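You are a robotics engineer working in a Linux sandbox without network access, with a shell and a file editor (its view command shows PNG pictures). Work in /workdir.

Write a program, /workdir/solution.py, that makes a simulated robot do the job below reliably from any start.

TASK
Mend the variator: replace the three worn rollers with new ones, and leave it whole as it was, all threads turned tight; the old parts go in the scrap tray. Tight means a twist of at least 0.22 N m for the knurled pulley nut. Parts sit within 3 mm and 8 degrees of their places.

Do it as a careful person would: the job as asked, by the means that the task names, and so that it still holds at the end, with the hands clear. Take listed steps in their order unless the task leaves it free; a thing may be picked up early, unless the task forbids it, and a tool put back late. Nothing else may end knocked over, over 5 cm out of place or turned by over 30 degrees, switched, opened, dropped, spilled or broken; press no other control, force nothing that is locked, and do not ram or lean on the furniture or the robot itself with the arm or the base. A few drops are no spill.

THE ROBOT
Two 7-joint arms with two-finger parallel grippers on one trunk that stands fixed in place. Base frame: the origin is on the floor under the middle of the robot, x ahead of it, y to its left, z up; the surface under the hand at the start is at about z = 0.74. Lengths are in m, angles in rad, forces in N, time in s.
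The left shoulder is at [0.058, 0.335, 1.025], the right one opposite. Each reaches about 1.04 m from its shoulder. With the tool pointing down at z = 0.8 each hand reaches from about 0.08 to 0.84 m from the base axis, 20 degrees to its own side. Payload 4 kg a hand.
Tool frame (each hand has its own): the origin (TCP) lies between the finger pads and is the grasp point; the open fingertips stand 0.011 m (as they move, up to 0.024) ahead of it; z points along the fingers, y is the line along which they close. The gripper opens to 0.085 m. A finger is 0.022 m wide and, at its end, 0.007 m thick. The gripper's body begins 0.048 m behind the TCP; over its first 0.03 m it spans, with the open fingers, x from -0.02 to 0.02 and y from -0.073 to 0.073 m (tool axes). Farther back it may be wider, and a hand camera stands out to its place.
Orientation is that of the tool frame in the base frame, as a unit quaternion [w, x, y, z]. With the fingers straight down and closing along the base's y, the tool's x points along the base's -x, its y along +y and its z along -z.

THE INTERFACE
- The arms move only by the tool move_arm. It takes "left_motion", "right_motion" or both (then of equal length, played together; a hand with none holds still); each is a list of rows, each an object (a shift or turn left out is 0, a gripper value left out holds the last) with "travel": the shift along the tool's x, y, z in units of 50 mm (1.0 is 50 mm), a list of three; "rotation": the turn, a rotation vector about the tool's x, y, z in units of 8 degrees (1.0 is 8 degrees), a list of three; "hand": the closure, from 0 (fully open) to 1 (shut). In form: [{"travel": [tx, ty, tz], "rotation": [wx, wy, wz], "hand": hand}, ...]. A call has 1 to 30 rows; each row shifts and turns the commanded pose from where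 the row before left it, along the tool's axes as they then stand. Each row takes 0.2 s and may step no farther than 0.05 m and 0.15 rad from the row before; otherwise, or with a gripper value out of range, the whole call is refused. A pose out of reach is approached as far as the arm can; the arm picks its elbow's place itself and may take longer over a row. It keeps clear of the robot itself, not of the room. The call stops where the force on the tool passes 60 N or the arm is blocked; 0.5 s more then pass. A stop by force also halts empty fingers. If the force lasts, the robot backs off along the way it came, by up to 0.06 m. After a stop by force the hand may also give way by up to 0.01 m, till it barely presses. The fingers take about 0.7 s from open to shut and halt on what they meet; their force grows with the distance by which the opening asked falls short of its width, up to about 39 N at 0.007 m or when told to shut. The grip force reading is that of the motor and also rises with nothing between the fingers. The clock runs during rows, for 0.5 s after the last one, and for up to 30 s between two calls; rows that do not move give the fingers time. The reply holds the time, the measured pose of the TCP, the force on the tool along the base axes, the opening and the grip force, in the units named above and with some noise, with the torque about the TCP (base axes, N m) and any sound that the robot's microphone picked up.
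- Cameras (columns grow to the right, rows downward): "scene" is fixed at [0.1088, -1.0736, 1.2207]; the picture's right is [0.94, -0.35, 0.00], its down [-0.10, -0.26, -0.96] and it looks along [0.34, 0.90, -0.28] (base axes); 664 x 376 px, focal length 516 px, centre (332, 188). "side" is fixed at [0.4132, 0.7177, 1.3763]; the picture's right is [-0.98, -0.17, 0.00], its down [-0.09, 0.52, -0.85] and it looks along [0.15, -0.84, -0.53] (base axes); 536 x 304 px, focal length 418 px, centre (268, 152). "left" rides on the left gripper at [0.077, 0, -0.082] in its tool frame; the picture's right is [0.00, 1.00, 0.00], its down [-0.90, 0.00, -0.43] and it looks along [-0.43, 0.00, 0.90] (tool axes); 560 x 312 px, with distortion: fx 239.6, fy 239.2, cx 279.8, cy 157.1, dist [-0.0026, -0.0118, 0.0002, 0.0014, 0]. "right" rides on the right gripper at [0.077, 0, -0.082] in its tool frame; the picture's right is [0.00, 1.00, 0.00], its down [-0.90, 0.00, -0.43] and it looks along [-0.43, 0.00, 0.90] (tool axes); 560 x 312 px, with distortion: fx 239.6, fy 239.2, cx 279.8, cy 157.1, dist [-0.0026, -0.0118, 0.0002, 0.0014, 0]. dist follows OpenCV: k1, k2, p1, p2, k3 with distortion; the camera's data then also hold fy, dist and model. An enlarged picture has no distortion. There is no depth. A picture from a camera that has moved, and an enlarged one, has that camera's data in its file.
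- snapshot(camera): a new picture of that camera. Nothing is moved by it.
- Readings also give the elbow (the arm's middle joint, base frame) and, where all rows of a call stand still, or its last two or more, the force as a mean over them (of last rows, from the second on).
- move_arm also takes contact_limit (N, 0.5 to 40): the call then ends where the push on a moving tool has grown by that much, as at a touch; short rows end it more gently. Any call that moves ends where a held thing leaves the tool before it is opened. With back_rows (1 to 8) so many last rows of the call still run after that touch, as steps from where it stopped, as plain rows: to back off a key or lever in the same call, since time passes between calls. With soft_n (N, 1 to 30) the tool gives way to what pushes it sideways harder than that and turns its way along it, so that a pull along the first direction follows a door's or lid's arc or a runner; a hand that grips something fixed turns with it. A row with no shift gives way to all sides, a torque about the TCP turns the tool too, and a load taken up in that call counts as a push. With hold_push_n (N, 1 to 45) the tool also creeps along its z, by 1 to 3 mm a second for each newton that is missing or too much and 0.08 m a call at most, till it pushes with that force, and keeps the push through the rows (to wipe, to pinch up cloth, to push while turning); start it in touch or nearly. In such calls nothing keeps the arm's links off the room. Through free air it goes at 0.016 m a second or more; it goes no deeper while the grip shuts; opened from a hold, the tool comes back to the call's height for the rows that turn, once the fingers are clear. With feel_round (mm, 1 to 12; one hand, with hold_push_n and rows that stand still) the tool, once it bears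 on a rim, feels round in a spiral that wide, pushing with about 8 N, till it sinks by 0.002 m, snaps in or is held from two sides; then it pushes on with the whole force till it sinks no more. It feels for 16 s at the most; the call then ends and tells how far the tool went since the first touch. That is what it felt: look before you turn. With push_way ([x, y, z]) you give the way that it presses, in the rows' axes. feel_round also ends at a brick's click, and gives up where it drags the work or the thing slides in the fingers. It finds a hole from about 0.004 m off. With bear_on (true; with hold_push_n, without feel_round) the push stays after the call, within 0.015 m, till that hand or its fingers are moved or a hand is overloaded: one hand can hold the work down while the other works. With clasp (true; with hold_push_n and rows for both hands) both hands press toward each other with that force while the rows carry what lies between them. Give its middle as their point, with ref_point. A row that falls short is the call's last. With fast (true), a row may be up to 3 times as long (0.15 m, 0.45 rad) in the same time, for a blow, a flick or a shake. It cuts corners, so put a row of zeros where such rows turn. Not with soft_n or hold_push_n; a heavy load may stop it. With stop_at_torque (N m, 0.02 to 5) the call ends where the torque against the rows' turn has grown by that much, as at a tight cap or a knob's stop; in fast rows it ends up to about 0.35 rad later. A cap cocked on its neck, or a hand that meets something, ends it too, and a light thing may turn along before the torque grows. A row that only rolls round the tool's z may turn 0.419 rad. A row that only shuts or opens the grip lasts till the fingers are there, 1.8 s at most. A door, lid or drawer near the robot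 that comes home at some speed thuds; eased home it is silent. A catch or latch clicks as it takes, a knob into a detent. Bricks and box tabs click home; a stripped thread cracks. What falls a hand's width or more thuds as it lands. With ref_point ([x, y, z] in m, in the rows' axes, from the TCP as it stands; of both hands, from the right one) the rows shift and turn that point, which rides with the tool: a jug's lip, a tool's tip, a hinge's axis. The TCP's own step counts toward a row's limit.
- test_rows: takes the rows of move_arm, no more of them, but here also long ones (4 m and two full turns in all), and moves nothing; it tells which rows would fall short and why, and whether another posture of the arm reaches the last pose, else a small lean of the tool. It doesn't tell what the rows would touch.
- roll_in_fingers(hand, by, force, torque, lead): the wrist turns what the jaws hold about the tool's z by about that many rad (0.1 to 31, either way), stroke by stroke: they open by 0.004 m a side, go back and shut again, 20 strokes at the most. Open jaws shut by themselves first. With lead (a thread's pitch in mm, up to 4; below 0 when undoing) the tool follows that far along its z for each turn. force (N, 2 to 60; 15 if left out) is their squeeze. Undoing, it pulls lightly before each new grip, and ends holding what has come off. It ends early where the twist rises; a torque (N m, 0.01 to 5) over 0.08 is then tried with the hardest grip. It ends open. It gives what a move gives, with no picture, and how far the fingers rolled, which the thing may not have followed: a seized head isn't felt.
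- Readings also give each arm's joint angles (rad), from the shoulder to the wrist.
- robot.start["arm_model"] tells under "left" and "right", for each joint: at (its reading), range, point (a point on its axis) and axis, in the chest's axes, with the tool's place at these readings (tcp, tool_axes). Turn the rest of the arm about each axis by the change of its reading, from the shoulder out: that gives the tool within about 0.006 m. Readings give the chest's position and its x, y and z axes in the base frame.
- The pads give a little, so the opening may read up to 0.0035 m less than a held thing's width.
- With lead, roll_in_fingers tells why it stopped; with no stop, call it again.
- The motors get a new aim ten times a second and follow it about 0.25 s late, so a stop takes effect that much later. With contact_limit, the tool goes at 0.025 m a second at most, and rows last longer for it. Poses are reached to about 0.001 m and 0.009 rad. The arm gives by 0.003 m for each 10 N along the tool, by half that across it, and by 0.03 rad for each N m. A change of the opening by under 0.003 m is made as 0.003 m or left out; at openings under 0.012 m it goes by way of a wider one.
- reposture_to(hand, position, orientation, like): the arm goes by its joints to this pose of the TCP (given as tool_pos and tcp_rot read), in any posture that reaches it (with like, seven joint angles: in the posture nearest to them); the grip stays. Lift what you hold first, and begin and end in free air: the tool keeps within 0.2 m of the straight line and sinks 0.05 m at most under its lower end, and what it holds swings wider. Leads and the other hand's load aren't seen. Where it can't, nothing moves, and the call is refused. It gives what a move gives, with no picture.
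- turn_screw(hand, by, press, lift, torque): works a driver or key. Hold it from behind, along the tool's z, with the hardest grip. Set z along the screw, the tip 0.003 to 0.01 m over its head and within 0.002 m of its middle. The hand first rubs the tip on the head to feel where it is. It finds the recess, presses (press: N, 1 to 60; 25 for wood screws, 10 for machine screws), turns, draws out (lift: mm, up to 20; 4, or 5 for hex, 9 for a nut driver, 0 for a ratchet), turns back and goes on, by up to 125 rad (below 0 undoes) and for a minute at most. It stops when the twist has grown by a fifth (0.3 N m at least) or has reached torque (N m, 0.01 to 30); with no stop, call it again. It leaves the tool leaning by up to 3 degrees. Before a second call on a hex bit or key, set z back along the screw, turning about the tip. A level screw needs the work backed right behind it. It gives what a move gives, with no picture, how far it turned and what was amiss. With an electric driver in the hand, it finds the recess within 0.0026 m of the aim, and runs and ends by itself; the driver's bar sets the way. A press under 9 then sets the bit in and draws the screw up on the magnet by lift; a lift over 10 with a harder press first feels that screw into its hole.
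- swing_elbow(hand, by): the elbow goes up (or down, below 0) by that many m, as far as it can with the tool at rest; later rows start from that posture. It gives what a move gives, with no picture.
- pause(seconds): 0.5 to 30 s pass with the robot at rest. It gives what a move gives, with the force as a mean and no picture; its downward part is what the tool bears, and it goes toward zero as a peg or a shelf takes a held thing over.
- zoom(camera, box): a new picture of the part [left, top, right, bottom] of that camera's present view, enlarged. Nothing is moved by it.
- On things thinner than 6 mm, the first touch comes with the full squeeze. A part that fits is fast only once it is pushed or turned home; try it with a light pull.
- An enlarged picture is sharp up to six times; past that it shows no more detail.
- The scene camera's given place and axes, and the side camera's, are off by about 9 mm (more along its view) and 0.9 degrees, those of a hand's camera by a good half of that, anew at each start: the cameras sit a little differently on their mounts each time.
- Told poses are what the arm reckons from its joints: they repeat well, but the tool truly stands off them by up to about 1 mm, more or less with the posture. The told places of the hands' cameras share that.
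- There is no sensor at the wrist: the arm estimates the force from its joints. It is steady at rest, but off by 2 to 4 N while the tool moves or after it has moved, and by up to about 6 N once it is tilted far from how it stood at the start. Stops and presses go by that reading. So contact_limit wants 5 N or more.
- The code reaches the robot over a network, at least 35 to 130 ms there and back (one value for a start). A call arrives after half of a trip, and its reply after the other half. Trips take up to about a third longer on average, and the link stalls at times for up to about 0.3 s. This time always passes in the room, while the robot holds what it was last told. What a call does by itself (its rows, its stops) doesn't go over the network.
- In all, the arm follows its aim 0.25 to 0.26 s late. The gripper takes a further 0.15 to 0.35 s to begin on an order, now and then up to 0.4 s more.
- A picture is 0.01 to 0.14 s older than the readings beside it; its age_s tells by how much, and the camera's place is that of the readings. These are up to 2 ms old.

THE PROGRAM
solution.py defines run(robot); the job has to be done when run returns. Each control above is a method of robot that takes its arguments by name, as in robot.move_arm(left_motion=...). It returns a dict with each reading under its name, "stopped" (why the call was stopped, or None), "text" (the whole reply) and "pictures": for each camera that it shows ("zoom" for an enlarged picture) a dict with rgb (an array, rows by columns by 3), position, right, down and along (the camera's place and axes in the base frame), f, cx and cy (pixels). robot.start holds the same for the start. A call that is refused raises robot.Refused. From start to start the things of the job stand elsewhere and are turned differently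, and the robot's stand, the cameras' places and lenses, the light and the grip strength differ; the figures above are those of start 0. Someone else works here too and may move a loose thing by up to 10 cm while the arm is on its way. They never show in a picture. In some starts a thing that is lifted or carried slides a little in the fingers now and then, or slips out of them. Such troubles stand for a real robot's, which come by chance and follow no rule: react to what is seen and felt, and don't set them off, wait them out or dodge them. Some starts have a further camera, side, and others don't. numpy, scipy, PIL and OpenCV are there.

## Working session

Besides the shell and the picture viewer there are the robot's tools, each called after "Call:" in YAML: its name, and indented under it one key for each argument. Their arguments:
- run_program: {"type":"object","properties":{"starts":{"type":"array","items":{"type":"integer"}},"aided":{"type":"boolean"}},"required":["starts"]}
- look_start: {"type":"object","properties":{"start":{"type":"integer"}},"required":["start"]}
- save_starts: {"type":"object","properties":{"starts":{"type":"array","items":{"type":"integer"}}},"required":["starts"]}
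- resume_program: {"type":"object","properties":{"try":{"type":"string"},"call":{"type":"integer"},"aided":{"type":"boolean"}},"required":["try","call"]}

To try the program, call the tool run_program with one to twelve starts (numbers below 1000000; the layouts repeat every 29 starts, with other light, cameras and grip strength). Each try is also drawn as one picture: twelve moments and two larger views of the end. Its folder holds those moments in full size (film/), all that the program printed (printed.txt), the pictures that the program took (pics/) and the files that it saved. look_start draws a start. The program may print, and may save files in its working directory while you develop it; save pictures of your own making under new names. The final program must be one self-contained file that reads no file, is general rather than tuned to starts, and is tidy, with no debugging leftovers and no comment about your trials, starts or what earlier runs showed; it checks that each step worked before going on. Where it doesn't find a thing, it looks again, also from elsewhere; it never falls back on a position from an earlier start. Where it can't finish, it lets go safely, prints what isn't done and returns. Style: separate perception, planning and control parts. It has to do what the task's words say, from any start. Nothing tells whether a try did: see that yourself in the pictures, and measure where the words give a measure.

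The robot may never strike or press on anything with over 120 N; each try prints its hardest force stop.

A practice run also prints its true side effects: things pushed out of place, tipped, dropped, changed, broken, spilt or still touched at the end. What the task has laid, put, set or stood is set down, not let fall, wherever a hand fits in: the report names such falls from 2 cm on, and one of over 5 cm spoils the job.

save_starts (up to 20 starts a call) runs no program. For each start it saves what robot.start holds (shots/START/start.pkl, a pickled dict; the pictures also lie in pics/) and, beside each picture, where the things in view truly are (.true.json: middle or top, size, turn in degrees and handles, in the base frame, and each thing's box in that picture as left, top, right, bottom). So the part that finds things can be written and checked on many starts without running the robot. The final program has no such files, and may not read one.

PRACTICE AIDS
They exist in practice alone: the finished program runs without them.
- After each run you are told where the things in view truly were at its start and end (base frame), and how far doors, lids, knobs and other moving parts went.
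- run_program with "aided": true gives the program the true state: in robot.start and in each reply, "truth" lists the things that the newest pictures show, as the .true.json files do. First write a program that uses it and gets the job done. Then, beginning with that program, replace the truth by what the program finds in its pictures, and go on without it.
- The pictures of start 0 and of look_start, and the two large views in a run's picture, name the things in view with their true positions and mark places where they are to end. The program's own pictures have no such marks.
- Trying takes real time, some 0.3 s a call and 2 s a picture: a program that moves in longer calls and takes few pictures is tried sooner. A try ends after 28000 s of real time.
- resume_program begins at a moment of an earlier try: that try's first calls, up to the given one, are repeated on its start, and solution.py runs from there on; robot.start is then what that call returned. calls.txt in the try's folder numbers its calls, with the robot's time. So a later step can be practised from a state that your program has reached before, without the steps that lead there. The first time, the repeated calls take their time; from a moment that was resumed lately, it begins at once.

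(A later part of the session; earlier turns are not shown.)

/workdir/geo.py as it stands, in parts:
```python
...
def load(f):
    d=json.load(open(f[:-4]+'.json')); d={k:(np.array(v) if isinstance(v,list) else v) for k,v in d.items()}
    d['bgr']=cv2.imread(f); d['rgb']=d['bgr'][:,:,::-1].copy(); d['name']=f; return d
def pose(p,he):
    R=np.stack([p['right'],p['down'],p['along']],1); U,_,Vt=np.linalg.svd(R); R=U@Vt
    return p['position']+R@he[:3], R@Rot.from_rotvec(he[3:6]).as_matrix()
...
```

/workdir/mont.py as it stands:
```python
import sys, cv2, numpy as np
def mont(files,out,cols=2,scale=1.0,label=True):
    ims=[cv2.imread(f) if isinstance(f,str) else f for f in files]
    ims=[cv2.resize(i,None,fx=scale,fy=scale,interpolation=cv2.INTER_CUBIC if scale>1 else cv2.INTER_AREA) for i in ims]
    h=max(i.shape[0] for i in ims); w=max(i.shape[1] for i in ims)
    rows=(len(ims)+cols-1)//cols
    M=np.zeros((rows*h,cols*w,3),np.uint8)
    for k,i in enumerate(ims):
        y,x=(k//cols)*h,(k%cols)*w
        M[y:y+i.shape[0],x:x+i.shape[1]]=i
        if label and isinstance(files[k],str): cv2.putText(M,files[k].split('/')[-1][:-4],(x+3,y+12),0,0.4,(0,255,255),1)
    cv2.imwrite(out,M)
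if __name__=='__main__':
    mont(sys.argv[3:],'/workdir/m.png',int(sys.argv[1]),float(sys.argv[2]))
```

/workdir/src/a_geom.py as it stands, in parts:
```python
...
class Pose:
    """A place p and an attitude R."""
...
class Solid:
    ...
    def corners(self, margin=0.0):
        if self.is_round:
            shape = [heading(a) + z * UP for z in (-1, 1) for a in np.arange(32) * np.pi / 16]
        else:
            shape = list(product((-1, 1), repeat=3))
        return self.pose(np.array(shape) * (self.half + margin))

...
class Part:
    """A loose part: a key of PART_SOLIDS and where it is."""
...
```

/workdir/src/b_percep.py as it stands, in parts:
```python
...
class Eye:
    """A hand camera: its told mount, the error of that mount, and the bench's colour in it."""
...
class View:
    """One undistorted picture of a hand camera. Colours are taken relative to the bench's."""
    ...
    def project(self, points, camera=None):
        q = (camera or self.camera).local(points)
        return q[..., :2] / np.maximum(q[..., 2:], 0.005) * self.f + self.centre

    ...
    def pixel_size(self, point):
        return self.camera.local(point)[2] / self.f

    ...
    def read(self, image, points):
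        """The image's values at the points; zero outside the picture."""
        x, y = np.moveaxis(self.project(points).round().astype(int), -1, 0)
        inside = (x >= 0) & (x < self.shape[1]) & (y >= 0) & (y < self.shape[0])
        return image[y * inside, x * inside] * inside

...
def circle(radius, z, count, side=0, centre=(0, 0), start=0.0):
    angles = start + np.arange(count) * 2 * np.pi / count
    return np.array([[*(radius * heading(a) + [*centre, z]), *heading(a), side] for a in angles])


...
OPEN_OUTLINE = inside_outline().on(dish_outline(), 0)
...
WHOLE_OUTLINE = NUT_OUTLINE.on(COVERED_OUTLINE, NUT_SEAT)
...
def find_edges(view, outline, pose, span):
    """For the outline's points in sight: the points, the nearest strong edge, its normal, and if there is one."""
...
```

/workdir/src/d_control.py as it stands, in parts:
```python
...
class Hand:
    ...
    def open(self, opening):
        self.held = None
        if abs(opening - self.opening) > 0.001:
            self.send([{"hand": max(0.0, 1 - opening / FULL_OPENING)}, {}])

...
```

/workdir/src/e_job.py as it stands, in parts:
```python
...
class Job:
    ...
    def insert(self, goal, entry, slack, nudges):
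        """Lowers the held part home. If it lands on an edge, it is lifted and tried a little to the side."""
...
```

```bash
cd /workdir; grep -v "joints allow" runs/011_start0/printed.txt | cut -c1-250 | head -110
```

```text
    0.0 #0    find_variator 
    0.0 #1      spot_variator V1 -> [P(0.6600,0.0663,0.7400|y6.0 zaxis[0. 0. 1.]), 0.4443]  (0.1s)
    0.0 #2      spot_variator V2 -> [P(0.6702,0.0663,0.7400|y0.0 zaxis[0. 0. 1.]), 0.4229]  (0.1s)
    0.0 #2      rest right
    3.6 #3        travel right P(0.4585,-0.4751,1.0247|y92.0 zaxis[ 0.  0. -1.]) -> None at P(0.4583,-0.4751,1.0250|y92.1 zaxis[-0.001  0.004 -1.   ]) tw4.91/5.09 o0.0852 F[-1.9, 2.7, -0.9] (0.0s)
    3.6 #3      calibrate left
    5.9 #4        travel left P(0.5937,0.0951,1.0096|y-139.6 zaxis[ 0.313 -0.14  -0.939]) -> None at P(0.5939,0.0945,1.0093|y-139.7 zaxis[ 0.311 -0.143 -0.94 ]) tw1.41/1.10 o0.0852 F[0.1, 1.2, -0.6] (0.0s)
    5.9 #5        sight_variator V5 P(0.6600,0.0663,0.7400|y6.0 zaxis[0. 0. 1.]) -> P(0.6729,0.0550,0.7277|y1.1 zaxis[-0.012  0.006  1.   ]) agree 0.77 (0.1s)
   10.1 #6        travel left P(0.5954,0.0948,1.0102|y-24.1 zaxis[ 0.313 -0.14  -0.939]) -> None at P(0.5958,0.0956,1.0099|y-24.2 zaxis[ 0.317 -0.136 -0.939]) tw3.20/3.15 o0.0852 F[0.3, 0.5, 0.0] (0.0s)
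   10.1 #7        sight_variator V7 P(0.6729,0.0550,0.7400|y1.1 zaxis[0. 0. 1.]) -> P(0.6644,0.0659,0.7249|y1.1 zaxis[ 0.008 -0.002  1.   ]) agree 0.84 (0.2s)
   14.9 #8        travel left P(0.6661,0.0387,0.9162|y93.0 zaxis[ 0.  0. -1.]) -> None at P(0.6654,0.0380,0.9161|y93.1 zaxis[-0.001  0.001 -1.   ]) tw5.12/5.22 o0.0852 F[0.9, -0.7, 0.7] (0.0s)
   14.9 #9        sight_variator V9 P(0.6644,0.0659,0.7400|y1.1 zaxis[0. 0. 1.]) -> P(0.6548,0.0564,0.7235|y3.0 zaxis[-0.044 -0.011  0.999]) agree 0.47 (0.1s)
   19.1 #10       travel left P(0.6394,0.0767,0.9162|y-24.0 zaxis[ 0.  0. -1.]) -> None at P(0.6392,0.0769,0.9160|y-23.9 zaxis[-0.    -0.002 -1.   ]) tw3.16/3.14 o0.0852 F[1.3, -0.2, 0.1] (0.0s)
   19.1 #11       sight_variator V11 P(0.6548,0.0564,0.7400|y3.0 zaxis[0. 0. 1.]) -> P(0.6639,0.0691,0.7248|y-0.5 zaxis[-0.009 -0.011  1.   ]) agree 0.42 (0.2s)
   23.3 #12       travel left P(0.6854,0.0833,0.9162|y-140.9 zaxis[ 0.  0. -1.]) -> None at P(0.6860,0.0833,0.9161|y-140.8 zaxis[ 0.001 -0.002 -1.   ]) tw1.18/1.06 o0.0852 F[0.5, -0.6, 1.0] (0.0s)
   23.3 #13       sight_variator V13 P(0.6639,0.0691,0.7400|y-0.5 zaxis[0. 0. 1.]) -> P(0.6667,0.0537,0.7307|y-0.1 zaxis[-0.017  0.002  1.   ]) agree 0.42 (0.1s)
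   23.3 #13       calibrate [V5, V7, V9, V11, V13] [P(0.6729,0.0550,0.7277|y1.1 zaxis[-0.012  0.006  1.   ]), P(0.6644,0.0659,0.7249|y1.1 zaxis[ 0.008 -0.002  1.   ]), P(0.6548,0.0564,0.7235|y3.0 zaxis[-0.044 -0.011  0.999]), P(0.6639,0.0691,0.7248|y
   23.3 #13     calibrate -> P(0.6605,0.0602,0.7392|y0.1 zaxis[0. 0. 1.]) 
   25.2 #14   survey 
   25.2 #14     search [0.6605 0.0602 0.7392] 0.2400
   25.2 #14       inspect left [0.62   0.08   0.7392] 0.3400
   27.6 #15         travel left P(0.4920,0.1279,0.9455|y-143.0 zaxis[ 0.482 -0.219 -0.848]) -> None at P(0.4916,0.1283,0.9461|y-143.0 zaxis[ 0.486 -0.217 -0.846]) tw1.54/1.12 o0.0452 F[1.5, -1.1, -1.3] (0.0s)
   27.6 #16         note <<run_path>.Scene object at 0x7f93ccf7ef90> V16 -> None tray P(0.7011,-0.1284,0.7392|y85.8 zaxis[0. 0. 1.]) leaflet None new[0.555 0.08 ] new[ 0.815 -0.02 ] (0.1s)
   27.6 #16       inspect -> V16 
   27.6 #16       inspect left [0.7    0.     0.7392] 0.3400
   30.7 #17         travel left P(0.6670,0.0049,0.9844|y-101.4 zaxis[ 0.123 -0.064 -0.99 ]) -> None at P(0.6675,0.0044,0.9829|y-101.6 zaxis[ 0.118 -0.068 -0.991]) tw1.95/1.87 o0.0452 F[-0.8, -0.9, 0.3] (0.0s)
   30.7 #18         note <<run_path>.Scene object at 0x7f93ccf7ef90> V18 -> None tray P(0.7011,-0.1284,0.7392|y85.8 zaxis[0. 0. 1.]) leaflet [0.8399 0.0743 0.7392] new[0.548 0.083] new[ 0.799 -0.012] (0.1s)
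   30.7 #18       inspect -> V18 
   30.7 #18       inspect left [0.78   0.08   0.7392] 0.3400
   32.4 #19         travel left P(0.7148,0.0915,0.9776|y-93.7 zaxis[ 0.26  -0.092 -0.961]) -> None at P(0.7144,0.0920,0.9781|y-93.4 zaxis[ 0.263 -0.086 -0.961]) tw1.99/1.89 o0.0452 F[0.9, -1.2, -0.5] (0.0s)
   32.4 #20         note <<run_path>.Scene object at 0x7f93ccf7ef90> V20 -> None tray P(0.7011,-0.1284,0.7392|y85.8 zaxis[0. 0. 1.]) leaflet [0.8399 0.0743 0.7392] new[0.548 0.083] new[ 0.799 -0.012] (0.0s)
   32.4 #20       inspect -> V20 
   32.4 #20       inspect left [0.7    0.24   0.7392] 0.3400
   34.1 #21         travel left P(0.7013,0.2288,0.9864|y-82.1 zaxis[ 0.  0. -1.]) -> None at P(0.7015,0.2288,0.9858|y-82.1 zaxis[ 0.    -0.006 -1.   ]) tw1.93/1.87 o0.0452 F[0.5, -2.0, 1.3] (0.0s)
   34.1 #22         note <<run_path>.Scene object at 0x7f93ccf7ef90> V22 -> None tray P(0.7011,-0.1284,0.7392|y85.8 zaxis[0. 0. 1.]) leaflet [0.8399 0.0743 0.7392] new[0.548 0.083] new[ 0.799 -0.012] wor[0.228 0.271] wor[0.215 0.301] wor[0.202 0.328]
   34.1 #22       inspect -> V22 
   34.1 #22       inspect left [ 0.54   -0.08    0.7392] 0.3400
   36.9 #23         travel left P(0.5351,-0.0902,0.9864|y-114.4 zaxis[ 0.  0. -1.]) -> None at P(0.5347,-0.0902,0.9861|y-114.1 zaxis[-0.003  0.008 -1.   ]) tw1.98/1.88 o0.0452 F[0.8, -1.2, 0.1] (0.0s)
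   36.9 #24         note <<run_path>.Scene object at 0x7f93ccf7ef90> V24 -> None tray P(0.6992,-0.1241,0.7392|y85.5 zaxis[0. 0. 1.]) leaflet [0.8399 0.0743 0.7392] new[0.548 0.083] new[ 0.799 -0.012] new[ 0.417 -0.157] wor[0.197 0.282] wor[0.209 0.35
   36.9 #24       inspect -> V24 
   36.9 #24     search -> True 
   36.9 #24   remove_nut 
   40.5 #25     travel left P(0.6605,0.0602,0.9015|y-24.5 zaxis[ 0.  0. -1.]) -> None at P(0.6614,0.0596,0.9005|y-24.7 zaxis[-0.003 -0.003 -1.   ]) tw3.14/3.14 o0.0452 F[0.3, -1.0, -0.1] (0.0s)
   40.5 #25     sight_in [0.6605 0.0602 0.8132] 0.0750
   40.5 #26     sight_in -> P(0.6606,0.0602,0.7392|y0.0 zaxis[0. 0. 1.]) 
   40.5 #26     hover_over_nut 
   42.5 #28       travel left P(0.6606,0.0602,0.9015|y-24.5 zaxis[ 0.  0. -1.]) -> None at P(0.6607,0.0600,0.9018|y-24.7 zaxis[ 0.003  0.003 -1.   ]) tw3.15/3.14 o0.0452 F[1.3, -0.8, 0.9] (0.0s)
   42.5 #29       nut_on_stud V29 P(0.6606,0.0602,0.8302|y0.0 zaxis[0. 0. 1.]) -> P(0.6606,0.0602,0.8312|y0.0 zaxis[0. 0. 1.]) agree 0.78 TRUE err_mm [0.6 0.2 0.2] yaw -90.0 tilt 0 (0.1s)
   42.5 #29     hover_over_nut -> nut:P(0.6606,0.0602,0.8312|y0.0 zaxis[0. 0. 1.]) 
   42.5 #29     hover_over_nut 
   44.5 #31       travel left P(0.6606,0.0602,0.9015|y-24.5 zaxis[ 0.  0. -1.]) -> None at P(0.6606,0.0600,0.9016|y-24.2 zaxis[ 0.001  0.004 -1.   ]) tw3.16/3.15 o0.0452 F[0.3, 0.2, 0.7] (0.0s)
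   44.5 #32       nut_on_stud V32 P(0.6606,0.0602,0.8302|y0.0 zaxis[0. 0. 1.]) -> P(0.6606,0.0602,0.8316|y0.0 zaxis[0. 0. 1.]) agree 0.81 TRUE err_mm [0.6 0.2 0.6] yaw -90.0 tilt 0 (0.1s)
   44.5 #32     hover_over_nut -> nut:P(0.6606,0.0602,0.8316|y0.0 zaxis[0. 0. 1.]) 
   44.5 #32     spin_nut nut:P(0.6606,0.0602,0.8316|y0.0 zaxis[0. 0. 1.]) -18 1.0000
   47.0 #33       arrive left P(0.6606,0.0602,0.8578|y-24.2 zaxis[ 0.  0. -1.]) -> None err_mm [ 0.  -0.3 -0.1] (0.0s)
  109.4 #34           >> roll_in_fingers ['fingers rolled: -12.392', 'strokes: 5']
  109.4 #34       spin left -18 1.0000 ->  at P(0.6592,0.0602,0.8605|y146.1 zaxis[ 0.014  0.004 -1.   ]) tw5.90/6.13 o0.0476 F[0.7, -0.4, 0.8] (0.0s)
  109.4 #34     spin_nut ->  
  110.7 #35     hover_over_nut 
  117.3 #37       travel left P(0.6606,0.0602,0.9015|y-24.5 zaxis[ 0.  0. -1.]) -> None at P(0.6612,0.0605,0.9019|y-24.7 zaxis[ 0.004 -0.001 -1.   ]) tw3.15/3.14 o0.0476 F[0.3, -0.1, -0.7] (0.0s)
  117.3 #38       nut_on_stud V38 P(0.6606,0.0602,0.8302|y0.0 zaxis[0. 0. 1.]) -> P(0.6606,0.0602,0.8336|y0.0 zaxis[0. 0. 1.]) agree 0.74 TRUE err_mm [0.6 0.2 0.6] yaw -102.0 tilt 0 (0.1s)
  117.3 #38     hover_over_nut -> nut:P(0.6606,0.0602,0.8336|y0.0 zaxis[0. 0. 1.]) 
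  117.3 #38     spin_nut nut:P(0.6606,0.0602,0.8336|y0.0 zaxis[0. 0. 1.]) -18 1.0000
  124.5 #42       arrive left P(0.6606,0.0602,0.8599|y-24.7 zaxis[ 0.  0. -1.]) -> None err_mm [-0.7  1.1  0.1] (0.0s)
  187.6 #43           >> roll_in_fingers ['fingers rolled: -12.392', 'strokes: 5']
  187.6 #43       spin left -18 1.0000 ->  at P(0.6592,0.0602,0.8633|y144.6 zaxis[ 0.009  0.003 -1.   ]) tw5.88/6.10 o0.0496 F[-0.1, 0.1, 0.6] (0.0s)
  187.6 #43     spin_nut ->  
  188.9 #44     hover_over_nut 
  195.3 #46       travel left P(0.6606,0.0602,0.9015|y-24.5 zaxis[ 0.  0. -1.]) -> None at P(0.6613,0.0598,0.9019|y-24.6 zaxis[ 0. -0. -1.]) tw3.15/3.14 o0.0468 F[0.2, -1.2, 0.2] (0.0s)
  195.3 #47       nut_on_stud V47 P(0.6606,0.0602,0.8302|y0.0 zaxis[0. 0. 1.]) -> P(0.6606,0.0602,0.8365|y0.0 zaxis[0. 0. 1.]) agree 0.64 TRUE err_mm [0.6 0.2 0.5] yaw -103.0 tilt 0 (0.1s)
  195.3 #47     hover_over_nut -> nut:P(0.6606,0.0602,0.8365|y0.0 zaxis[0. 0. 1.]) 
  195.3 #47     spin_nut nut:P(0.6606,0.0602,0.8365|y0.0 zaxis[0. 0. 1.]) -18 1.0000
  202.5 #51       arrive left P(0.6606,0.0602,0.8628|y-24.6 zaxis[ 0.  0. -1.]) -> None err_mm [-0.1 -0.8 -0.4] (0.0s)
  265.0 #52           >> roll_in_fingers ['fingers rolled: -12.392', 'strokes: 5']
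  265.0 #52       spin left -18 1.0000 ->  at P(0.6596,0.0601,0.8666|y145.1 zaxis[ 0.012 -0.008 -1.   ]) tw5.88/6.10 o0.0500 F[-0.7, -0.5, 0.4] (0.0s)
  265.0 #52     spin_nut ->  
  266.3 #53     hover_over_nut 
  272.7 #55       travel left P(0.6606,0.0602,0.9015|y-24.5 zaxis[ 0.  0. -1.]) -> None at P(0.6598,0.0604,0.9007|y-24.7 zaxis[-0.002  0.    -1.   ]) tw3.15/3.14 o0.0472 F[0.0, -0.9, -0.1] (0.0s)
  272.7 #56       nut_on_stud V56 P(0.6606,0.0602,0.8302|y0.0 zaxis[0. 0. 1.]) -> P(0.6606,0.0602,0.8386|y0.0 zaxis[0. 0. 1.]) agree 0.42 TRUE err_mm [0.6 0.2 0.6] yaw -112.0 tilt 0 (0.1s)
  272.7 #56     hover_over_nut -> nut:P(0.6606,0.0602,0.8386|y0.0 zaxis[0. 0. 1.]) 
  272.7 #56     spin_nut nut:P(0.6606,0.0602,0.8386|y0.0 zaxis[0. 0. 1.]) -18 1.0000
  278.1 #59       arrive left P(0.6606,0.0602,0.8648|y-24.7 zaxis[ 0.  0. -1.]) -> None err_mm [ 0.1  0.1 -1.1] (0.0s)
  287.6 #60           >> roll_in_fingers ['fingers rolled: -2.967', 'strokes: 2', 'stopped: it has come off its thread and is still held']
  287.6 #60       spin left -18 1.0000 -> it has come off its thread and is still held at P(0.6589,0.0599,0.8709|y145.0 zaxis[ 0.001  0.004 -1.   ]) tw5.89/6.10 o0.0340 F[0.4, -1.3, -1.0] (0.0s)
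  287.6 #60     spin_nut -> it has come off its thread and is still held 
  287.6 #61     nut_on_stud V61 P(0.6606,0.0602,0.8302|y0.0 zaxis[0. 0. 1.]) -> P(0.6606,0.0602,0.8440|y0.0 zaxis[0. 0. 1.]) agree 0.65 TRUE err_mm [0.6 1.2 1. ] yaw 58.0 tilt 0 (0.1s)
  289.3 #62     put_aside left
  289.3 #62       put_down left
  289.3 #62         inspect left [0.644  0.208  0.7392] 0.2400
  291.2 #63           travel left P(0.6493,0.1946,0.8898|y110.5 zaxis[ 0.  0. -1.]) -> None at P(0.6491,0.1945,0.8891|y110.6 zaxis[-0.003 -0.008 -1.   ]) tw5.10/5.30 o0.0340 F[-0.1, -1.4, -0.7] (0.0s)
  291.2 #64           note <<run_path>.Scene object at 0x7f93ccf7ef90> V64 -> None tray P(0.6992,-0.1241,0.7392|y85.5 zaxis[0. 0. 1.]) leaflet [0.8399 0.0743 0.7392] new[0.548 0.083] new[ 0.799 -0.012] new[ 0.417 -0.157] wor[0.197 0.282] wor[0.209 0.
  291.2 #64         inspect -> V64 
  291.2 #64         check_hold left
  291.2 #65           locate_held nut:P(-0.0013,0.0011,0.0269|y145.0 zaxis[ 0.001  0.004 -1.   ]) V65 -> P(-0.0006,0.0001,0.0256|y145.0 zaxis[-0.008  0.004 -1.   ]) TRUE err_mm [0.5 1.6 2.5] yaw 24.0 tilt 0 (0.0s)
  291.2 #65         check_hold -> 0.0018 
  295.2 #67           !! TROUBLE travel the nut slipped out of the fingers
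  295.2 #67   CRASH Traceback (most recent call last):
  File "solution.py", line 1754, in run
    _run(_Spy(robot))
    ~~~~^^^^^^^^^^^^^
  File "solution.py", line 1606, in run
    Job(robot).run()
    ~~~~~~~~~~~~~~^^
  File "solution.py", line 1583, in run
    self.remove_nut()
    ~~~~~~~~~~~~~~~^^
  File "solution.py", line 1651, in wrapper
    out = fn(*a, **k)
  File "solution.py", line 1459, in remove_nut
    self.put_aside(hand)
```

```bash
cd /workdir; grep -v -E "joints allow|inspect ->|travel left|spin_nut|hover_over" runs/011_start11/printed.txt | sed 's/zaxis\[0. 0. 1.\]//g; s/<<run_path>.Scene object at 0x[0-9a-f]*>//' | cut -c1-230 | sed -n '10,125p'; grep "calibrate \[" runs/011_start*/printed.txt | sed 's/.*->//'
```

```text
   19.3 #11       sight_variator V11 P(0.7109,0.1090,0.7400|y-0.4 ) -> P(0.7076,0.1124,0.7261|y-0.4 zaxis[0.    0.004 1.   ]) agree 0.83 (0.1s)
   23.7 #13       sight_variator V13 P(0.7076,0.1124,0.7400|y-0.4 ) -> P(0.7131,0.1120,0.7263|y-0.4 zaxis[ 0.006 -0.005  1.   ]) agree 0.83 (0.1s)
   23.7 #13       calibrate [V5, V7, V9, V11, V13] [P(0.7173,0.1111,0.7264|y-0.4 zaxis[-0.    -0.006  1.   ]), P(0.7126,0.1108,0.7249|y-0.6 zaxis[0.001 0.001 1.   ]), P(0.7109,0.1090,0.7256|y-0.4 zaxis[-0.006 -0.005  1.   ]), P(0.
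   23.7 #13     calibrate -> P(0.7093,0.1114,0.7410|y0.3 ) 
   25.5 #14   survey 
   25.5 #14     search [0.7093 0.1114 0.741 ] 0.2400
   25.5 #14       inspect left [0.7   0.16  0.741] 0.3400
   33.6 #17         note  V17 -> None tray None leaflet [0.8927 0.1258 0.741 ]  (0.1s)
   33.6 #17       inspect left [0.78  0.08  0.741] 0.3400
   37.1 #19         note  V19 -> None tray P(0.7344,-0.1342,0.7410|y97.0 ) leaflet [0.8927 0.1258 0.741 ] new[0.82  0.081] new[0.544 0.021] wor[ 0.432 -0.53 ] (0.0s)
   37.1 #19       inspect left [0.62  0.    0.741] 0.3400
   38.8 #21         note  V21 -> None tray P(0.7344,-0.1342,0.7410|y97.0 ) leaflet [0.8927 0.1258 0.741 ] new[0.82  0.081] new[0.544 0.021] wor[ 0.432 -0.53 ] new[0.492 0.034] wor[ 0.246 -0.375] wor[ 0.181 -0.441] (0.0s)
   38.8 #21     search -> True 
   38.8 #21   remove_nut 
   40.7 #22     sight_in [0.7093 0.1114 0.815 ] 0.0750
   40.7 #23     sight_in -> P(0.7090,0.1113,0.7410|y0.4 ) 
   42.7 #26       nut_on_stud V26 P(0.7090,0.1113,0.8320|y0.4 ) -> P(0.7090,0.1113,0.8326|y0.4 ) agree 0.80 TRUE err_mm [-1.   1.3  1.6] yaw -90.0 tilt 0 (0.1s)
   44.8 #29       nut_on_stud V29 P(0.7090,0.1113,0.8320|y0.4 ) -> P(0.7090,0.1113,0.8328|y0.4 ) agree 0.91 TRUE err_mm [-1.   1.3  1.8] yaw -90.0 tilt 0 (0.1s)
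   48.8 #31       arrive left P(0.7090,0.1113,0.8590|y-19.1 zaxis[ 0.  0. -1.]) -> None err_mm [-0.2 -0.1 -0.4] (0.0s)
  127.7 #32           >> roll_in_fingers ['fingers rolled: -15.533', 'strokes: 6']
  127.7 #32       spin left -18 1.0000 ->  at P(0.7104,0.1094,0.8627|y150.3 zaxis[ 0.007  0.013 -1.   ]) tw5.94/6.11 o0.0481 F[-0.8, -0.1, -0.4] (0.0s)
  135.4 #36       nut_on_stud V36 P(0.7090,0.1113,0.8320|y0.4 ) -> P(0.7090,0.1113,0.8357|y0.4 ) agree 0.96 TRUE err_mm [-1.   1.3  1.7] yaw 83.0 tilt 0 (0.1s)
  140.9 #39       arrive left P(0.7090,0.1113,0.8620|y-18.8 zaxis[ 0.  0. -1.]) -> None err_mm [ 0.   0.1 -0.6] (0.0s)
  203.4 #40           >> roll_in_fingers ['fingers rolled: -12.392', 'strokes: 5']
  203.4 #40       spin left -18 1.0000 ->  at P(0.7099,0.1101,0.8656|y151.3 zaxis[-0.001 -0.01  -1.   ]) tw5.96/6.11 o0.0503 F[-0.8, 0.5, -0.2] (0.0s)
  211.8 #44       nut_on_stud V44 P(0.7090,0.1113,0.8320|y0.4 ) -> P(0.7090,0.1113,0.8383|y0.4 ) agree 0.99 TRUE err_mm [-1.   1.3  2.3] yaw 73.0 tilt 0 (0.1s)
  219.0 #48       arrive left P(0.7090,0.1113,0.8646|y-19.1 zaxis[ 0.  0. -1.]) -> None err_mm [-0.2  0.1  0.1] (0.0s)
  279.1 #49           >> roll_in_fingers ['fingers rolled: -12.392', 'strokes: 5', 'stopped: it has come off its thread and is still held']
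  279.1 #49       spin left -18 1.0000 -> it has come off its thread and is still held at P(0.7095,0.1106,0.8715|y150.3 zaxis[ 0.006 -0.002 -1.   ]) tw5.95/6.10 o0.0340 F[-1.2, -0.1, -1.6] (0.0s)
  279.1 #50     nut_on_stud V50 P(0.7090,0.1113,0.8320|y0.4 ) -> P(0.7090,0.1113,0.8469|y0.4 ) agree 0.52 TRUE err_mm [-1.   0.3  2.9] yaw 63.0 tilt 0 (0.1s)
  280.8 #51     put_aside left
  280.8 #51       put_down left
  280.8 #51         inspect left [0.564 0.112 0.741] 0.2400
  282.9 #53           note  V53 -> None tray P(0.7344,-0.1342,0.7410|y97.0 ) leaflet [0.8927 0.1258 0.741 ] new[0.82  0.081] new[0.544 0.021] wor[ 0.432 -0.53 ] new[0.492 0.034] wor[ 0.246 -0.375] wor[ 0.181 -0.441] wor[ 0.248 -0.
  282.9 #53         check_hold left
  282.9 #54           locate_held nut:P(0.0009,0.0003,0.0246|y150.0 zaxis[-0.006  0.002 -1.   ]) V54 -> P(0.0007,0.0016,0.0245|y150.0 zaxis[-0.02   0.003 -1.   ]) TRUE err_mm [-0.5  1.2  3. ] yaw 12.0 tilt 1 (0.0s)
  282.9 #54         check_hold -> 0.0013 
  295.3 #60         touch left P(0.5644,0.1136,0.7615|y-21.0 zaxis[-0.02   0.004 -1.   ]) -> True at P(0.5646,0.1133,0.7675|y-21.0 zaxis[-0.018  0.003 -1.   ]) tw3.35/3.18 o0.0340 F[0.2, 0.2, 0.1] (0.0s)
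  298.6 #62   remove_plate 
  306.8 #67     arrive left P(0.7090,0.1113,0.8595|y-19.0 zaxis[ 0.  0. -1.]) -> None err_mm [ 0.  -0.  -0.1] (0.0s)
  308.5 #68     touch left P(0.7090,0.1113,0.8435|y-19.0 zaxis[ 0.  0. -1.]) 0.0030 -> False at P(0.7089,0.1111,0.8430|y-18.8 zaxis[ 0.002 -0.002 -1.   ]) tw3.21/3.15 o0.0431 F[-0.4, -0.8, 0.2] (0.0s)
  310.2 #69     grip left plate:P(0.7090,0.1113,0.8150|y0.4 ) 0.0314 -> None at P(0.7088,0.1106,0.8430|y-19.0 zaxis[ 0.004 -0.003 -1.   ]) tw3.20/3.14 o0.0300 F[-0.3, -2.4, 0.1] (0.0s)
  313.2 #70     touch left P(0.7088,0.1106,0.8880|y-19.0 zaxis[ 0.004 -0.003 -1.   ]) 0.0040 -> False at P(0.7092,0.1119,0.8880|y-18.8 zaxis[ 0.004 -0.003 -1.   ]) tw3.20/3.14 o0.0296 F[-0.8, -0.3, -3.6] (0.0s)
  313.2 #70     put_aside left
  313.2 #70       put_down left
  313.2 #70         inspect left [0.66  0.304 0.741] 0.2400
  315.8 #72           note  V72 -> None tray P(0.7344,-0.1342,0.7410|y97.0 ) leaflet [0.8927 0.1258 0.741 ] new[0.82  0.081] new[0.544 0.021] wor[ 0.432 -0.53 ] new[0.495 0.028] wor[ 0.246 -0.375] wor[ 0.181 -0.441] wor[ 0.248 -0.
  315.8 #72         check_hold left
  315.8 #73           locate_held plate:P(-0.0002,-0.0008,0.0280|y-19.4 zaxis[ 0.004  0.001 -1.   ]) V73 -> P(0.0010,0.0013,0.0278|y-22.0 zaxis[-0.004 -0.001 -1.   ]) TRUE err_mm [-1.7  1.6  1.5] yaw -71.0 tilt 0 (0.0s)
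  315.8 #73         check_hold -> 0.0023 
  322.2 #76         touch left P(0.6592,0.3053,0.7648|y-3.2 zaxis[-0.004  0.001 -1.   ]) -> False at P(0.6613,0.3054,0.7696|y-3.3 zaxis[-0.004  0.    -1.   ]) tw3.24/3.13 o0.0296 F[-0.1, -0.4, 1.4] (0.0s)
  325.9 #78   look_in_channels 
  325.9 #78     two_views left [0.709  0.1113 0.8024] 0.0700
  336.5 #82     two_views -> [V80, V82] 
  336.5 #82     slot_contents [V80, V82] P(0.7090,0.1113,0.7410|y0.4 ) -> [None, sound roller, worn roller, sound roller, None, sound roller]  (0.0s)
  336.5 #82   scrap_roller 2
  337.9 #83     over_channel 2
  342.1 #84       sight_in [0.676  0.1301 0.8024] 0.0450
  342.1 #85       sight_in -> P(0.7092,0.1118,0.7410|y0.4 ) 
  342.1 #85     over_channel -> [P(0.6762,0.1306,0.8024|y-119.6 zaxis[-0.493 -0.87   0.   ]), G(P(0.6779,0.1296,0.8257|y-29.6 zaxis[ 0. -0. -1.]) o0.023 w0.018)] 
  345.5 #87     arrive left P(0.6779,0.1296,0.8497|y-29.6 zaxis[ 0. -0. -1.]) -> None err_mm [-0.  -0.2 -0.4] (0.0s)
  349.6 #89     touch left P(0.6779,0.1296,0.8257|y-29.6 zaxis[ 0. -0. -1.]) 0.0020 -> False at P(0.6780,0.1277,0.8279|y-29.7 zaxis[ 0.002 -0.001 -1.   ]) tw3.14/2.95 o0.0232 F[0.9, -2.8, 1.4] (0.0s)
  351.3 #90     grip left worn roller:P(0.6762,0.1306,0.8024|y-119.6 zaxis[-0.493 -0.87   0.   ]) 0.0180 -> None at P(0.6777,0.1288,0.8271|y-29.7 zaxis[ 0.001  0.002 -1.   ]) tw3.14/2.95 o0.0181 F[-0.7, 0.0, 1.2] (0.0s)
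  353.3 #91     put_down left
  353.3 #91       inspect left [ 0.7112 -0.1088  0.7565] 0.2400
  356.9 #93         note  V93 -> None tray P(0.7339,-0.1310,0.7410|y96.8 ) leaflet [0.8927 0.1258 0.741 ] new[0.82  0.081] new[0.544 0.021] wor[ 0.432 -0.53 ] new[0.495 0.028] wor[ 0.246 -0.375] wor[ 0.181 -0.441] wor[ 0.248 -0.00
  356.9 #93       check_hold left
  356.9 #94         locate_held worn roller:P(-0.0022,-0.0007,0.0247|y75.2 zaxis[ 0.002  1.    -0.002]) V94 -> P(-0.0018,-0.0007,0.0252|y75.2 zaxis[ 0.002  1.    -0.002]) TRUE err_mm [-0.5  3.7 -0. ] yaw 146.0 tilt 15 (0.0s)
  356.9 #94       check_hold -> 0.0006 
  363.7 #97       touch left P(0.7034,-0.1064,0.7766|y-0.1 zaxis[ 0.358  0.002 -0.934]) -> False at P(0.7029,-0.1067,0.7796|y0.2 zaxis[ 0.365  0.005 -0.931]) tw4.04/3.98 o0.0181 F[-1.0, 1.3, 4.5] (0.0s)
  367.0 #99   fit_roller 0
  368.4 #100    measure left new roller:P(0.4946,0.0285,0.7525|y0.0 )
  368.4 #100      inspect left [0.4946 0.0285 0.7525]
  370.6 #102        note  V102 -> None tray P(0.7339,-0.1310,0.7410|y96.8 ) leaflet [0.8927 0.1258 0.741 ] new[0.82  0.081] new[0.544 0.021] wor[ 0.432 -0.53 ] new[0.495 0.028] wor[ 0.246 -0.375] wor[ 0.181 -0.441] wor[ 0.248 -0.0
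  370.6 #102      two_views left [0.4946 0.0285 0.7525] 0.0350
  374.5 #106      two_views -> [V104, V106] 
  374.5 #106      locate new roller:P(0.4946,0.0285,0.7525|y0.0 ) [V104, V106] 0.7410 -> P(0.4936,0.0344,0.7525|y115.3 zaxis[-0.428  0.904  0.   ]) TRUE err_mm [-0.4  1.4  1.5] yaw -155.0 tilt 0 (0.0s)
  374.5 #106    take left new roller:P(0.4936,0.0344,0.7525|y115.3 zaxis[-0.428  0.904  0.   ])
  378.0 #108      locate_again new roller:P(0.4936,0.0344,0.7525|y115.3 zaxis[-0.428  0.904  0.   ]) V108 -> P(0.4936,0.0347,0.7525|y115.4 zaxis[-0.429  0.903  0.   ]) TRUE err_mm [-0.4  1.7  1.5] yaw -155.0 tilt 0 (0.0s)
  379.8 #109      arrive left P(0.4918,0.0339,0.8018|y25.4 zaxis[ 0.  0. -1.]) 0.0006 -> None err_mm [-0.3  0.2  0.4] (0.0s)
  382.1 #110      touch left P(0.4918,0.0339,0.7758|y25.4 zaxis[ 0.  0. -1.]) 0.0030 -> False at P(0.4915,0.0338,0.7762|y25.7 zaxis[ 0.002 -0.002 -1.   ]) tw4.35/4.20 o0.0296 F[-0.8, -0.4, -0.2] (0.0s)
  384.0 #111      grip left new roller:P(0.4936,0.0347,0.7525|y115.4 zaxis[-0.429  0.903  0.   ]) 0.0180 -> None at P(0.4916,0.0337,0.7760|y25.7 zaxis[ 0.002 -0.002 -1.   ]) tw4.35/4.20 o0.0181 F[-0.7, -0.4, 0.1] (0.0s)
  385.5 #112    over_channel 0
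  390.3 #113      sight_in [0.7418 0.1305 0.8024] 0.0450
  390.3 #114      sight_in -> P(0.7093,0.1106,0.7410|y0.5 ) 
  390.3 #114    over_channel -> [P(0.7420,0.1299,0.8024|y120.5 zaxis[-0.507  0.862  0.   ]), G(P(0.7396,0.1285,0.8256|y30.5 zaxis[ 0.03   0.018 -0.999]) o0.023 w0.018)] 
  390.3 #114    check_hold left
  390.3 #115      locate_held new roller:P(0.0023,-0.0001,0.0235|y-122.2 zaxis[ 0.005 -1.    -0.002]) V115 -> P(0.0017,-0.0001,0.0232|y-122.2 zaxis[ 0.005 -1.    -0.002]) TRUE err_mm [-2.2  1.8  1.4] yaw -150.0 tilt 3 (0.0s)
  390.3 #115    check_hold -> 0.0006 
  390.3 #115    insert P(0.7399,0.1285,0.8255|y30.5 zaxis[ 0.03   0.018 -0.999]) 0.0130 0.0040 [[0, 0, 0, 0, 0, 0], [0, 0.0008, 0, 0, 0, 0], [0, -0.0008, 0, 0, 0, 0], [0, 0.0016, 0, 0, 0, 0], [0, -0.0016, 0, 0, 0, 0]]
  392.4 #116        !! TROUBLE arrive the left arm did not get there (out of reach)
  392.4 #116  CRASH Traceback (most recent call last):
  File "solution.py", line 1754, in run
    _run(_Spy(robot))
    ~~~~^^^^^^^^^^^^^
  File "solution.py", line 1606, in run
    Job(robot).run()
    ~~~~~~~~~~~~~~^^
  File "solution.py", line 1589, in run
    self.fit_roller(self.channels.index(None))
    ~~~~~~~~~~~~~~~^^^^^^^^^^^^^^^^^^^^^^^^^^^
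  File "solution.py", line 1651, in wrapper
    out = fn(*a, **k)
  File "solution.py", line 1574, in fit_roller
    self.insert(Pose(slot.p - grasp.tool.R @ hand.held.pose.p, grasp.tool.R), 0.013, 0.004, ROLLER_NUDGES)
    ~~~~~~~~~~~^^^^^^^^^^^^^^^^^^^^^^^^^^^^^^^^^^^^^^^^^^^^^^^^^^^^^^^^^^^^^^^^^^^^^^^^^^^^^^^^^^^^^^^^^^^
  File "solution.py", line 1651, in wrapper
    out = fn(*a, **k)
  File "solution.py", line 1414, in insert
    hand.arrive(aim.shifted(entry * UP))
    ~~~~~~~~~~~^^^^^^^^^^^^^^^^^^^^^^^^^
  File "solution.py", line 1651, in wrapper
    out = fn(*a, **k)
  File "solution.py", line 1184, in arrive
    self.play(line(self.tool, behind, CAREFUL) + [behind] + line(behind, goal, 0.003))
    ~~~~~~~~~^^^^^^^^^^^^^^^^^^^^^^^^^^^^^^^^^^^^^^^^^^^^^^^^^^^^^^^^^^^^^^^^^^^^^^^^^
 [P(0.6605,0.0602,0.7392|y0.1 zaxis[0. 0. 1.]), 0.8106] eye [  6.6448   5.4244 -13.003 ] [ 0.0077 -0.0031  0.016 ] TRUE err_mm [ 0.5  0.2 -0.8] yaw -90.0 tilt 0 (0.1s)
 [P(0.7093,0.1114,0.7410|y0.3 zaxis[0. 0. 1.]), 0.7610] eye [  1.0252   4.6943 -14.6004] [ 0.0006  0.0023 -0.0149] TRUE err_mm [-0.7  1.4  1. ] yaw -90.0 tilt 0 (0.1s)
```

```bash
cd /workdir; ls runs/011_start11/ runs/011_start11/pics | head -100 | tr '\n' ' '
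cat > dv.py <<'E'
# offline access to the views of a dev run
import pickle, json, sys
from mont import mont
exec(open('/workdir/src/a_geom.py').read()+open('/workdir/src/b_percep.py').read()+open('/workdir/src/c_plan.py').read())
np.set_printoptions(precision=4,suppress=True,linewidth=170)
class Run:
    def __init__(s,d):
        s.d='/workdir/runs/'+d; s.k=pickle.load(open(s.d+'/views.pkl','rb')); s.meta={v['n']:v for v in s.k['views']}
        s.eyes={}
        for side,e in s.k['eyes'].items():
            eye=Eye.__new__(Eye); eye.mount=Pose(*e['mount']); eye.bench_colour=e['colour']; eye.f=e['f']; eye.centre=e['centre']; eye.size=e['size']; eye.calibrated=True
            last=[v for v in s.k['views'] if v['side']==side][-1]; eye.error=Pose(*last['error']); s.eyes[side]=eye
        s.variator=Pose(*s.k['variator']) if s.k['variator'] else None
    def pic(s,n):
        j=json.load(open(f'{s.d}/pics/{n:03d}_zoom.json')); j=j.get('camera',j)
        p={k:(np.array(v) if isinstance(v,list) else v) for k,v in j.items()}; p['rgb']=cv2.imread(f'{s.d}/pics/{n:03d}_zoom.png')[...,::-1]; return p
    def view(s,n):
        m=s.meta[n]; p=s.pic(n); v=View(p,s.eyes[m['side']],m['opening']); v.rgb=p['rgb']; v.n=n; v.truth=m['truth']
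        v.held=m['held'] and Part(m['held'][0],Pose(*m['held'][1:])); return v
def draw(v,outline=None,pose=None,k=2,solids=()):
    im=cv2.resize(v.rgb[...,::-1].copy(),None,fx=k,fy=k,interpolation=cv2.INTER_CUBIC)
    if outline is not None:
        e=find_edges(v,outline,pose,3); px=v.project(pose(e[0])); err=((px-e[1])*e[2]).sum(1)
        tol=max(1.0,0.0004/v.pixel_size(pose.p))
        for p,g,x in zip(px,e[3],err): cv2.circle(im,tuple(((p+.5)*k-.5).round().astype(int).tolist()),1,(0,255,0) if g and abs(x)<tol else (0,0,255) if g else (255,0,255),-1)
    for so in solids: cv2.polylines(im,[cv2.convexHull(((v.project(so.corners())+.5)*k-.5).round().astype(np.int32))],True,(0,255,255),1)
    cv2.putText(im,str(v.n),(3,14),0,.5,(0,255,255),1)
    return im
E
cat runs/011_start0/pics/005_zoom.json; python3 - <<'E'
import sys; sys.path.insert(0,'/workdir')
from dv import *
r=Run('011_start0')
mont([draw(r.view(n),WHOLE_OUTLINE,r.variator,1.4) for n in (5,9,11,26)],'/workdir/m.png',2)
E
```

```text
runs/011_start11/: calls.txt film film.png map.png pics printed.txt solution.py views.pkl  runs/011_start11/pics: 000_left.json 000_left.png 000_right.json 000_right.png 000_scene.json 000_scene.png 000_side.json 000_side.png 001_zoom.json 001_zoom.png 002_zoom.json 002_zoom.png 006_zoom.json 006_zoom.png 008_zoom.json 008_zoom.png 011_zoom.json 011_zoom.png 013_zoom.json 013_zoom.png 016_zoom.json 016_zoom.png 021_zoom.json 021_zoom.png 023_zoom.json 023_zoom.png 026_zoom.json 026_zoom.png 028_zoom.json 028_zoom.png 031_zoom.json 031_zoom.png 035_zoom.json 035_zoom.png 044_zoom.json 044_zoom.png 053_zoom.json 053_zoom.png 061_zoom.json 061_zoom.png 064_zoom.json 064_zoom.png 065_zoom.json 065_zoom.png 085_zoom.json 085_zoom.png 086_zoom.json 086_zoom.png 094_zoom.json 094_zoom.png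 096_zoom.json 096_zoom.png 099_zoom.json 099_zoom.png 108_zoom.json 108_zoom.png 109_zoom.json 109_zoom.png 118_zoom.json 118_zoom.png 120_zoom.json 120_zoom.png 122_zoom.json 122_zoom.png 124_zoom.json 124_zoom.png 131_zoom.json 131_zoom.png 132_zoom.json 132_zoom.png cat: runs/011_start0/pics/005_zoom.json: No such file or directory
Traceback (most recent call last):
  File "<stdin>", line 4, in <module>
  File "/workdir/dv.py", line 18, in view
    m=s.meta[n]; p=s.pic(n); v=View(p,s.eyes[m['side']],m['opening']); v.rgb=p['rgb']; v.n=n; v.truth=m['truth']
                   ~~~~~^^^
  File "/workdir/dv.py", line 15, in pic
    j=json.load(open(f'{s.d}/pics/{n:03d}_zoom.json')); j=j.get('camera',j)
                ~~~~^^^^^^^^^^^^^^^^^^^^^^^^^^^^^^^^^
FileNotFoundError: [Errno 2] No such file or directory: '/workdir/runs/011_start0/pics/005_zoom.json'
```

View /workdir/m.png

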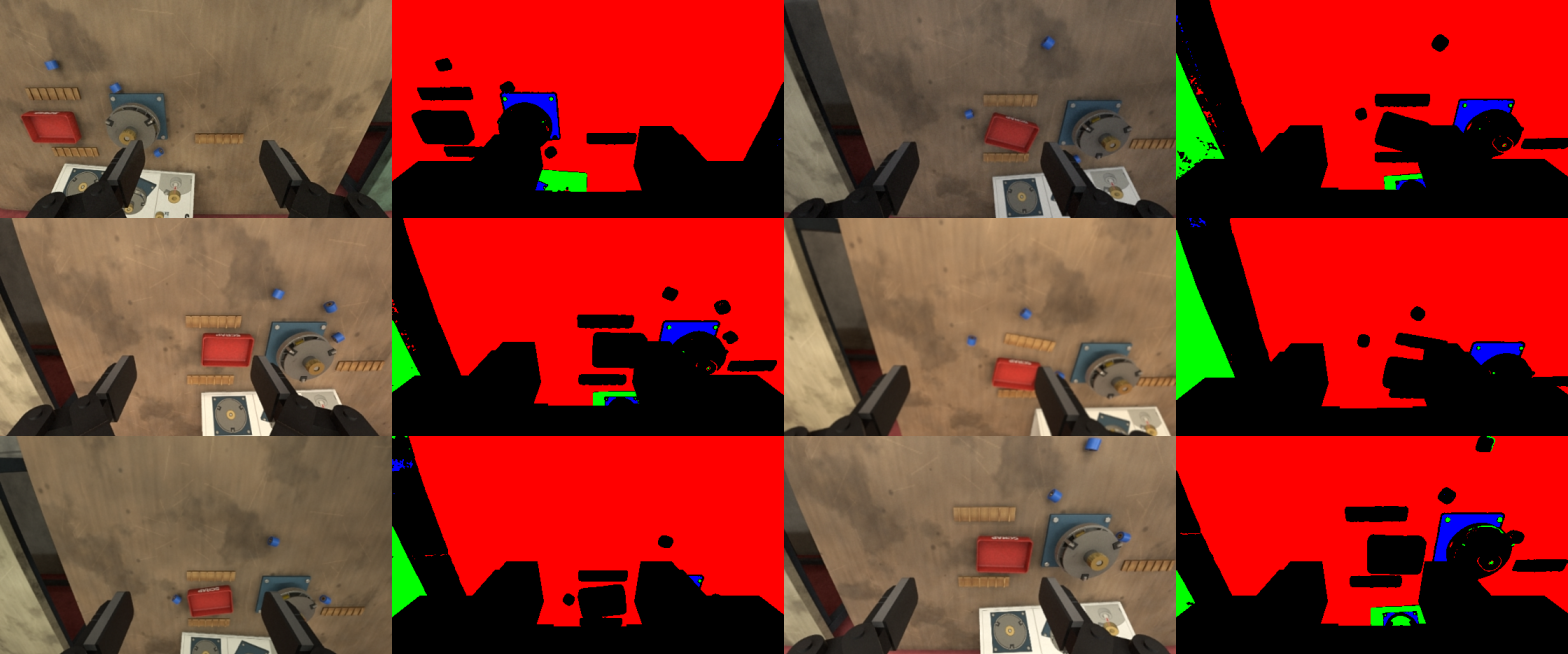

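```bash
cd /workdir; python3 - <<'E'
s=open('dv.py').read()
s=s.replace("        s.eyes={}\n","        s.eyes={}\n        import glob; s.files=dict(zip([v['n'] for v in s.k['views']],sorted(glob.glob(s.d+'/pics/*_zoom.png'),key=lambda f:int(f.split('/')[-1].split('_')[0]))))\n")
s=s.replace("open(f'{s.d}/pics/{n:03d}_zoom.json')","open(s.files[n][:-3]+'json')").replace("cv2.imread(f'{s.d}/pics/{n:03d}_zoom.png')","cv2.imread(s.files[n])")
open('dv.py','w').write(s)
E
python3 - <<'E'
import sys; sys.path.insert(0,'/workdir')
from dv import *
r=Run('011_start11'); print(len(r.files),len(r.meta))
mont([draw(r.view(n),WHOLE_OUTLINE,r.variator,1.4) for n in (5,9,11,13,23)]+[draw(r.view(85),OPEN_OUTLINE,r.variator,1.4)],'/workdir/m.png',2)
E
```

```text
31 31
```

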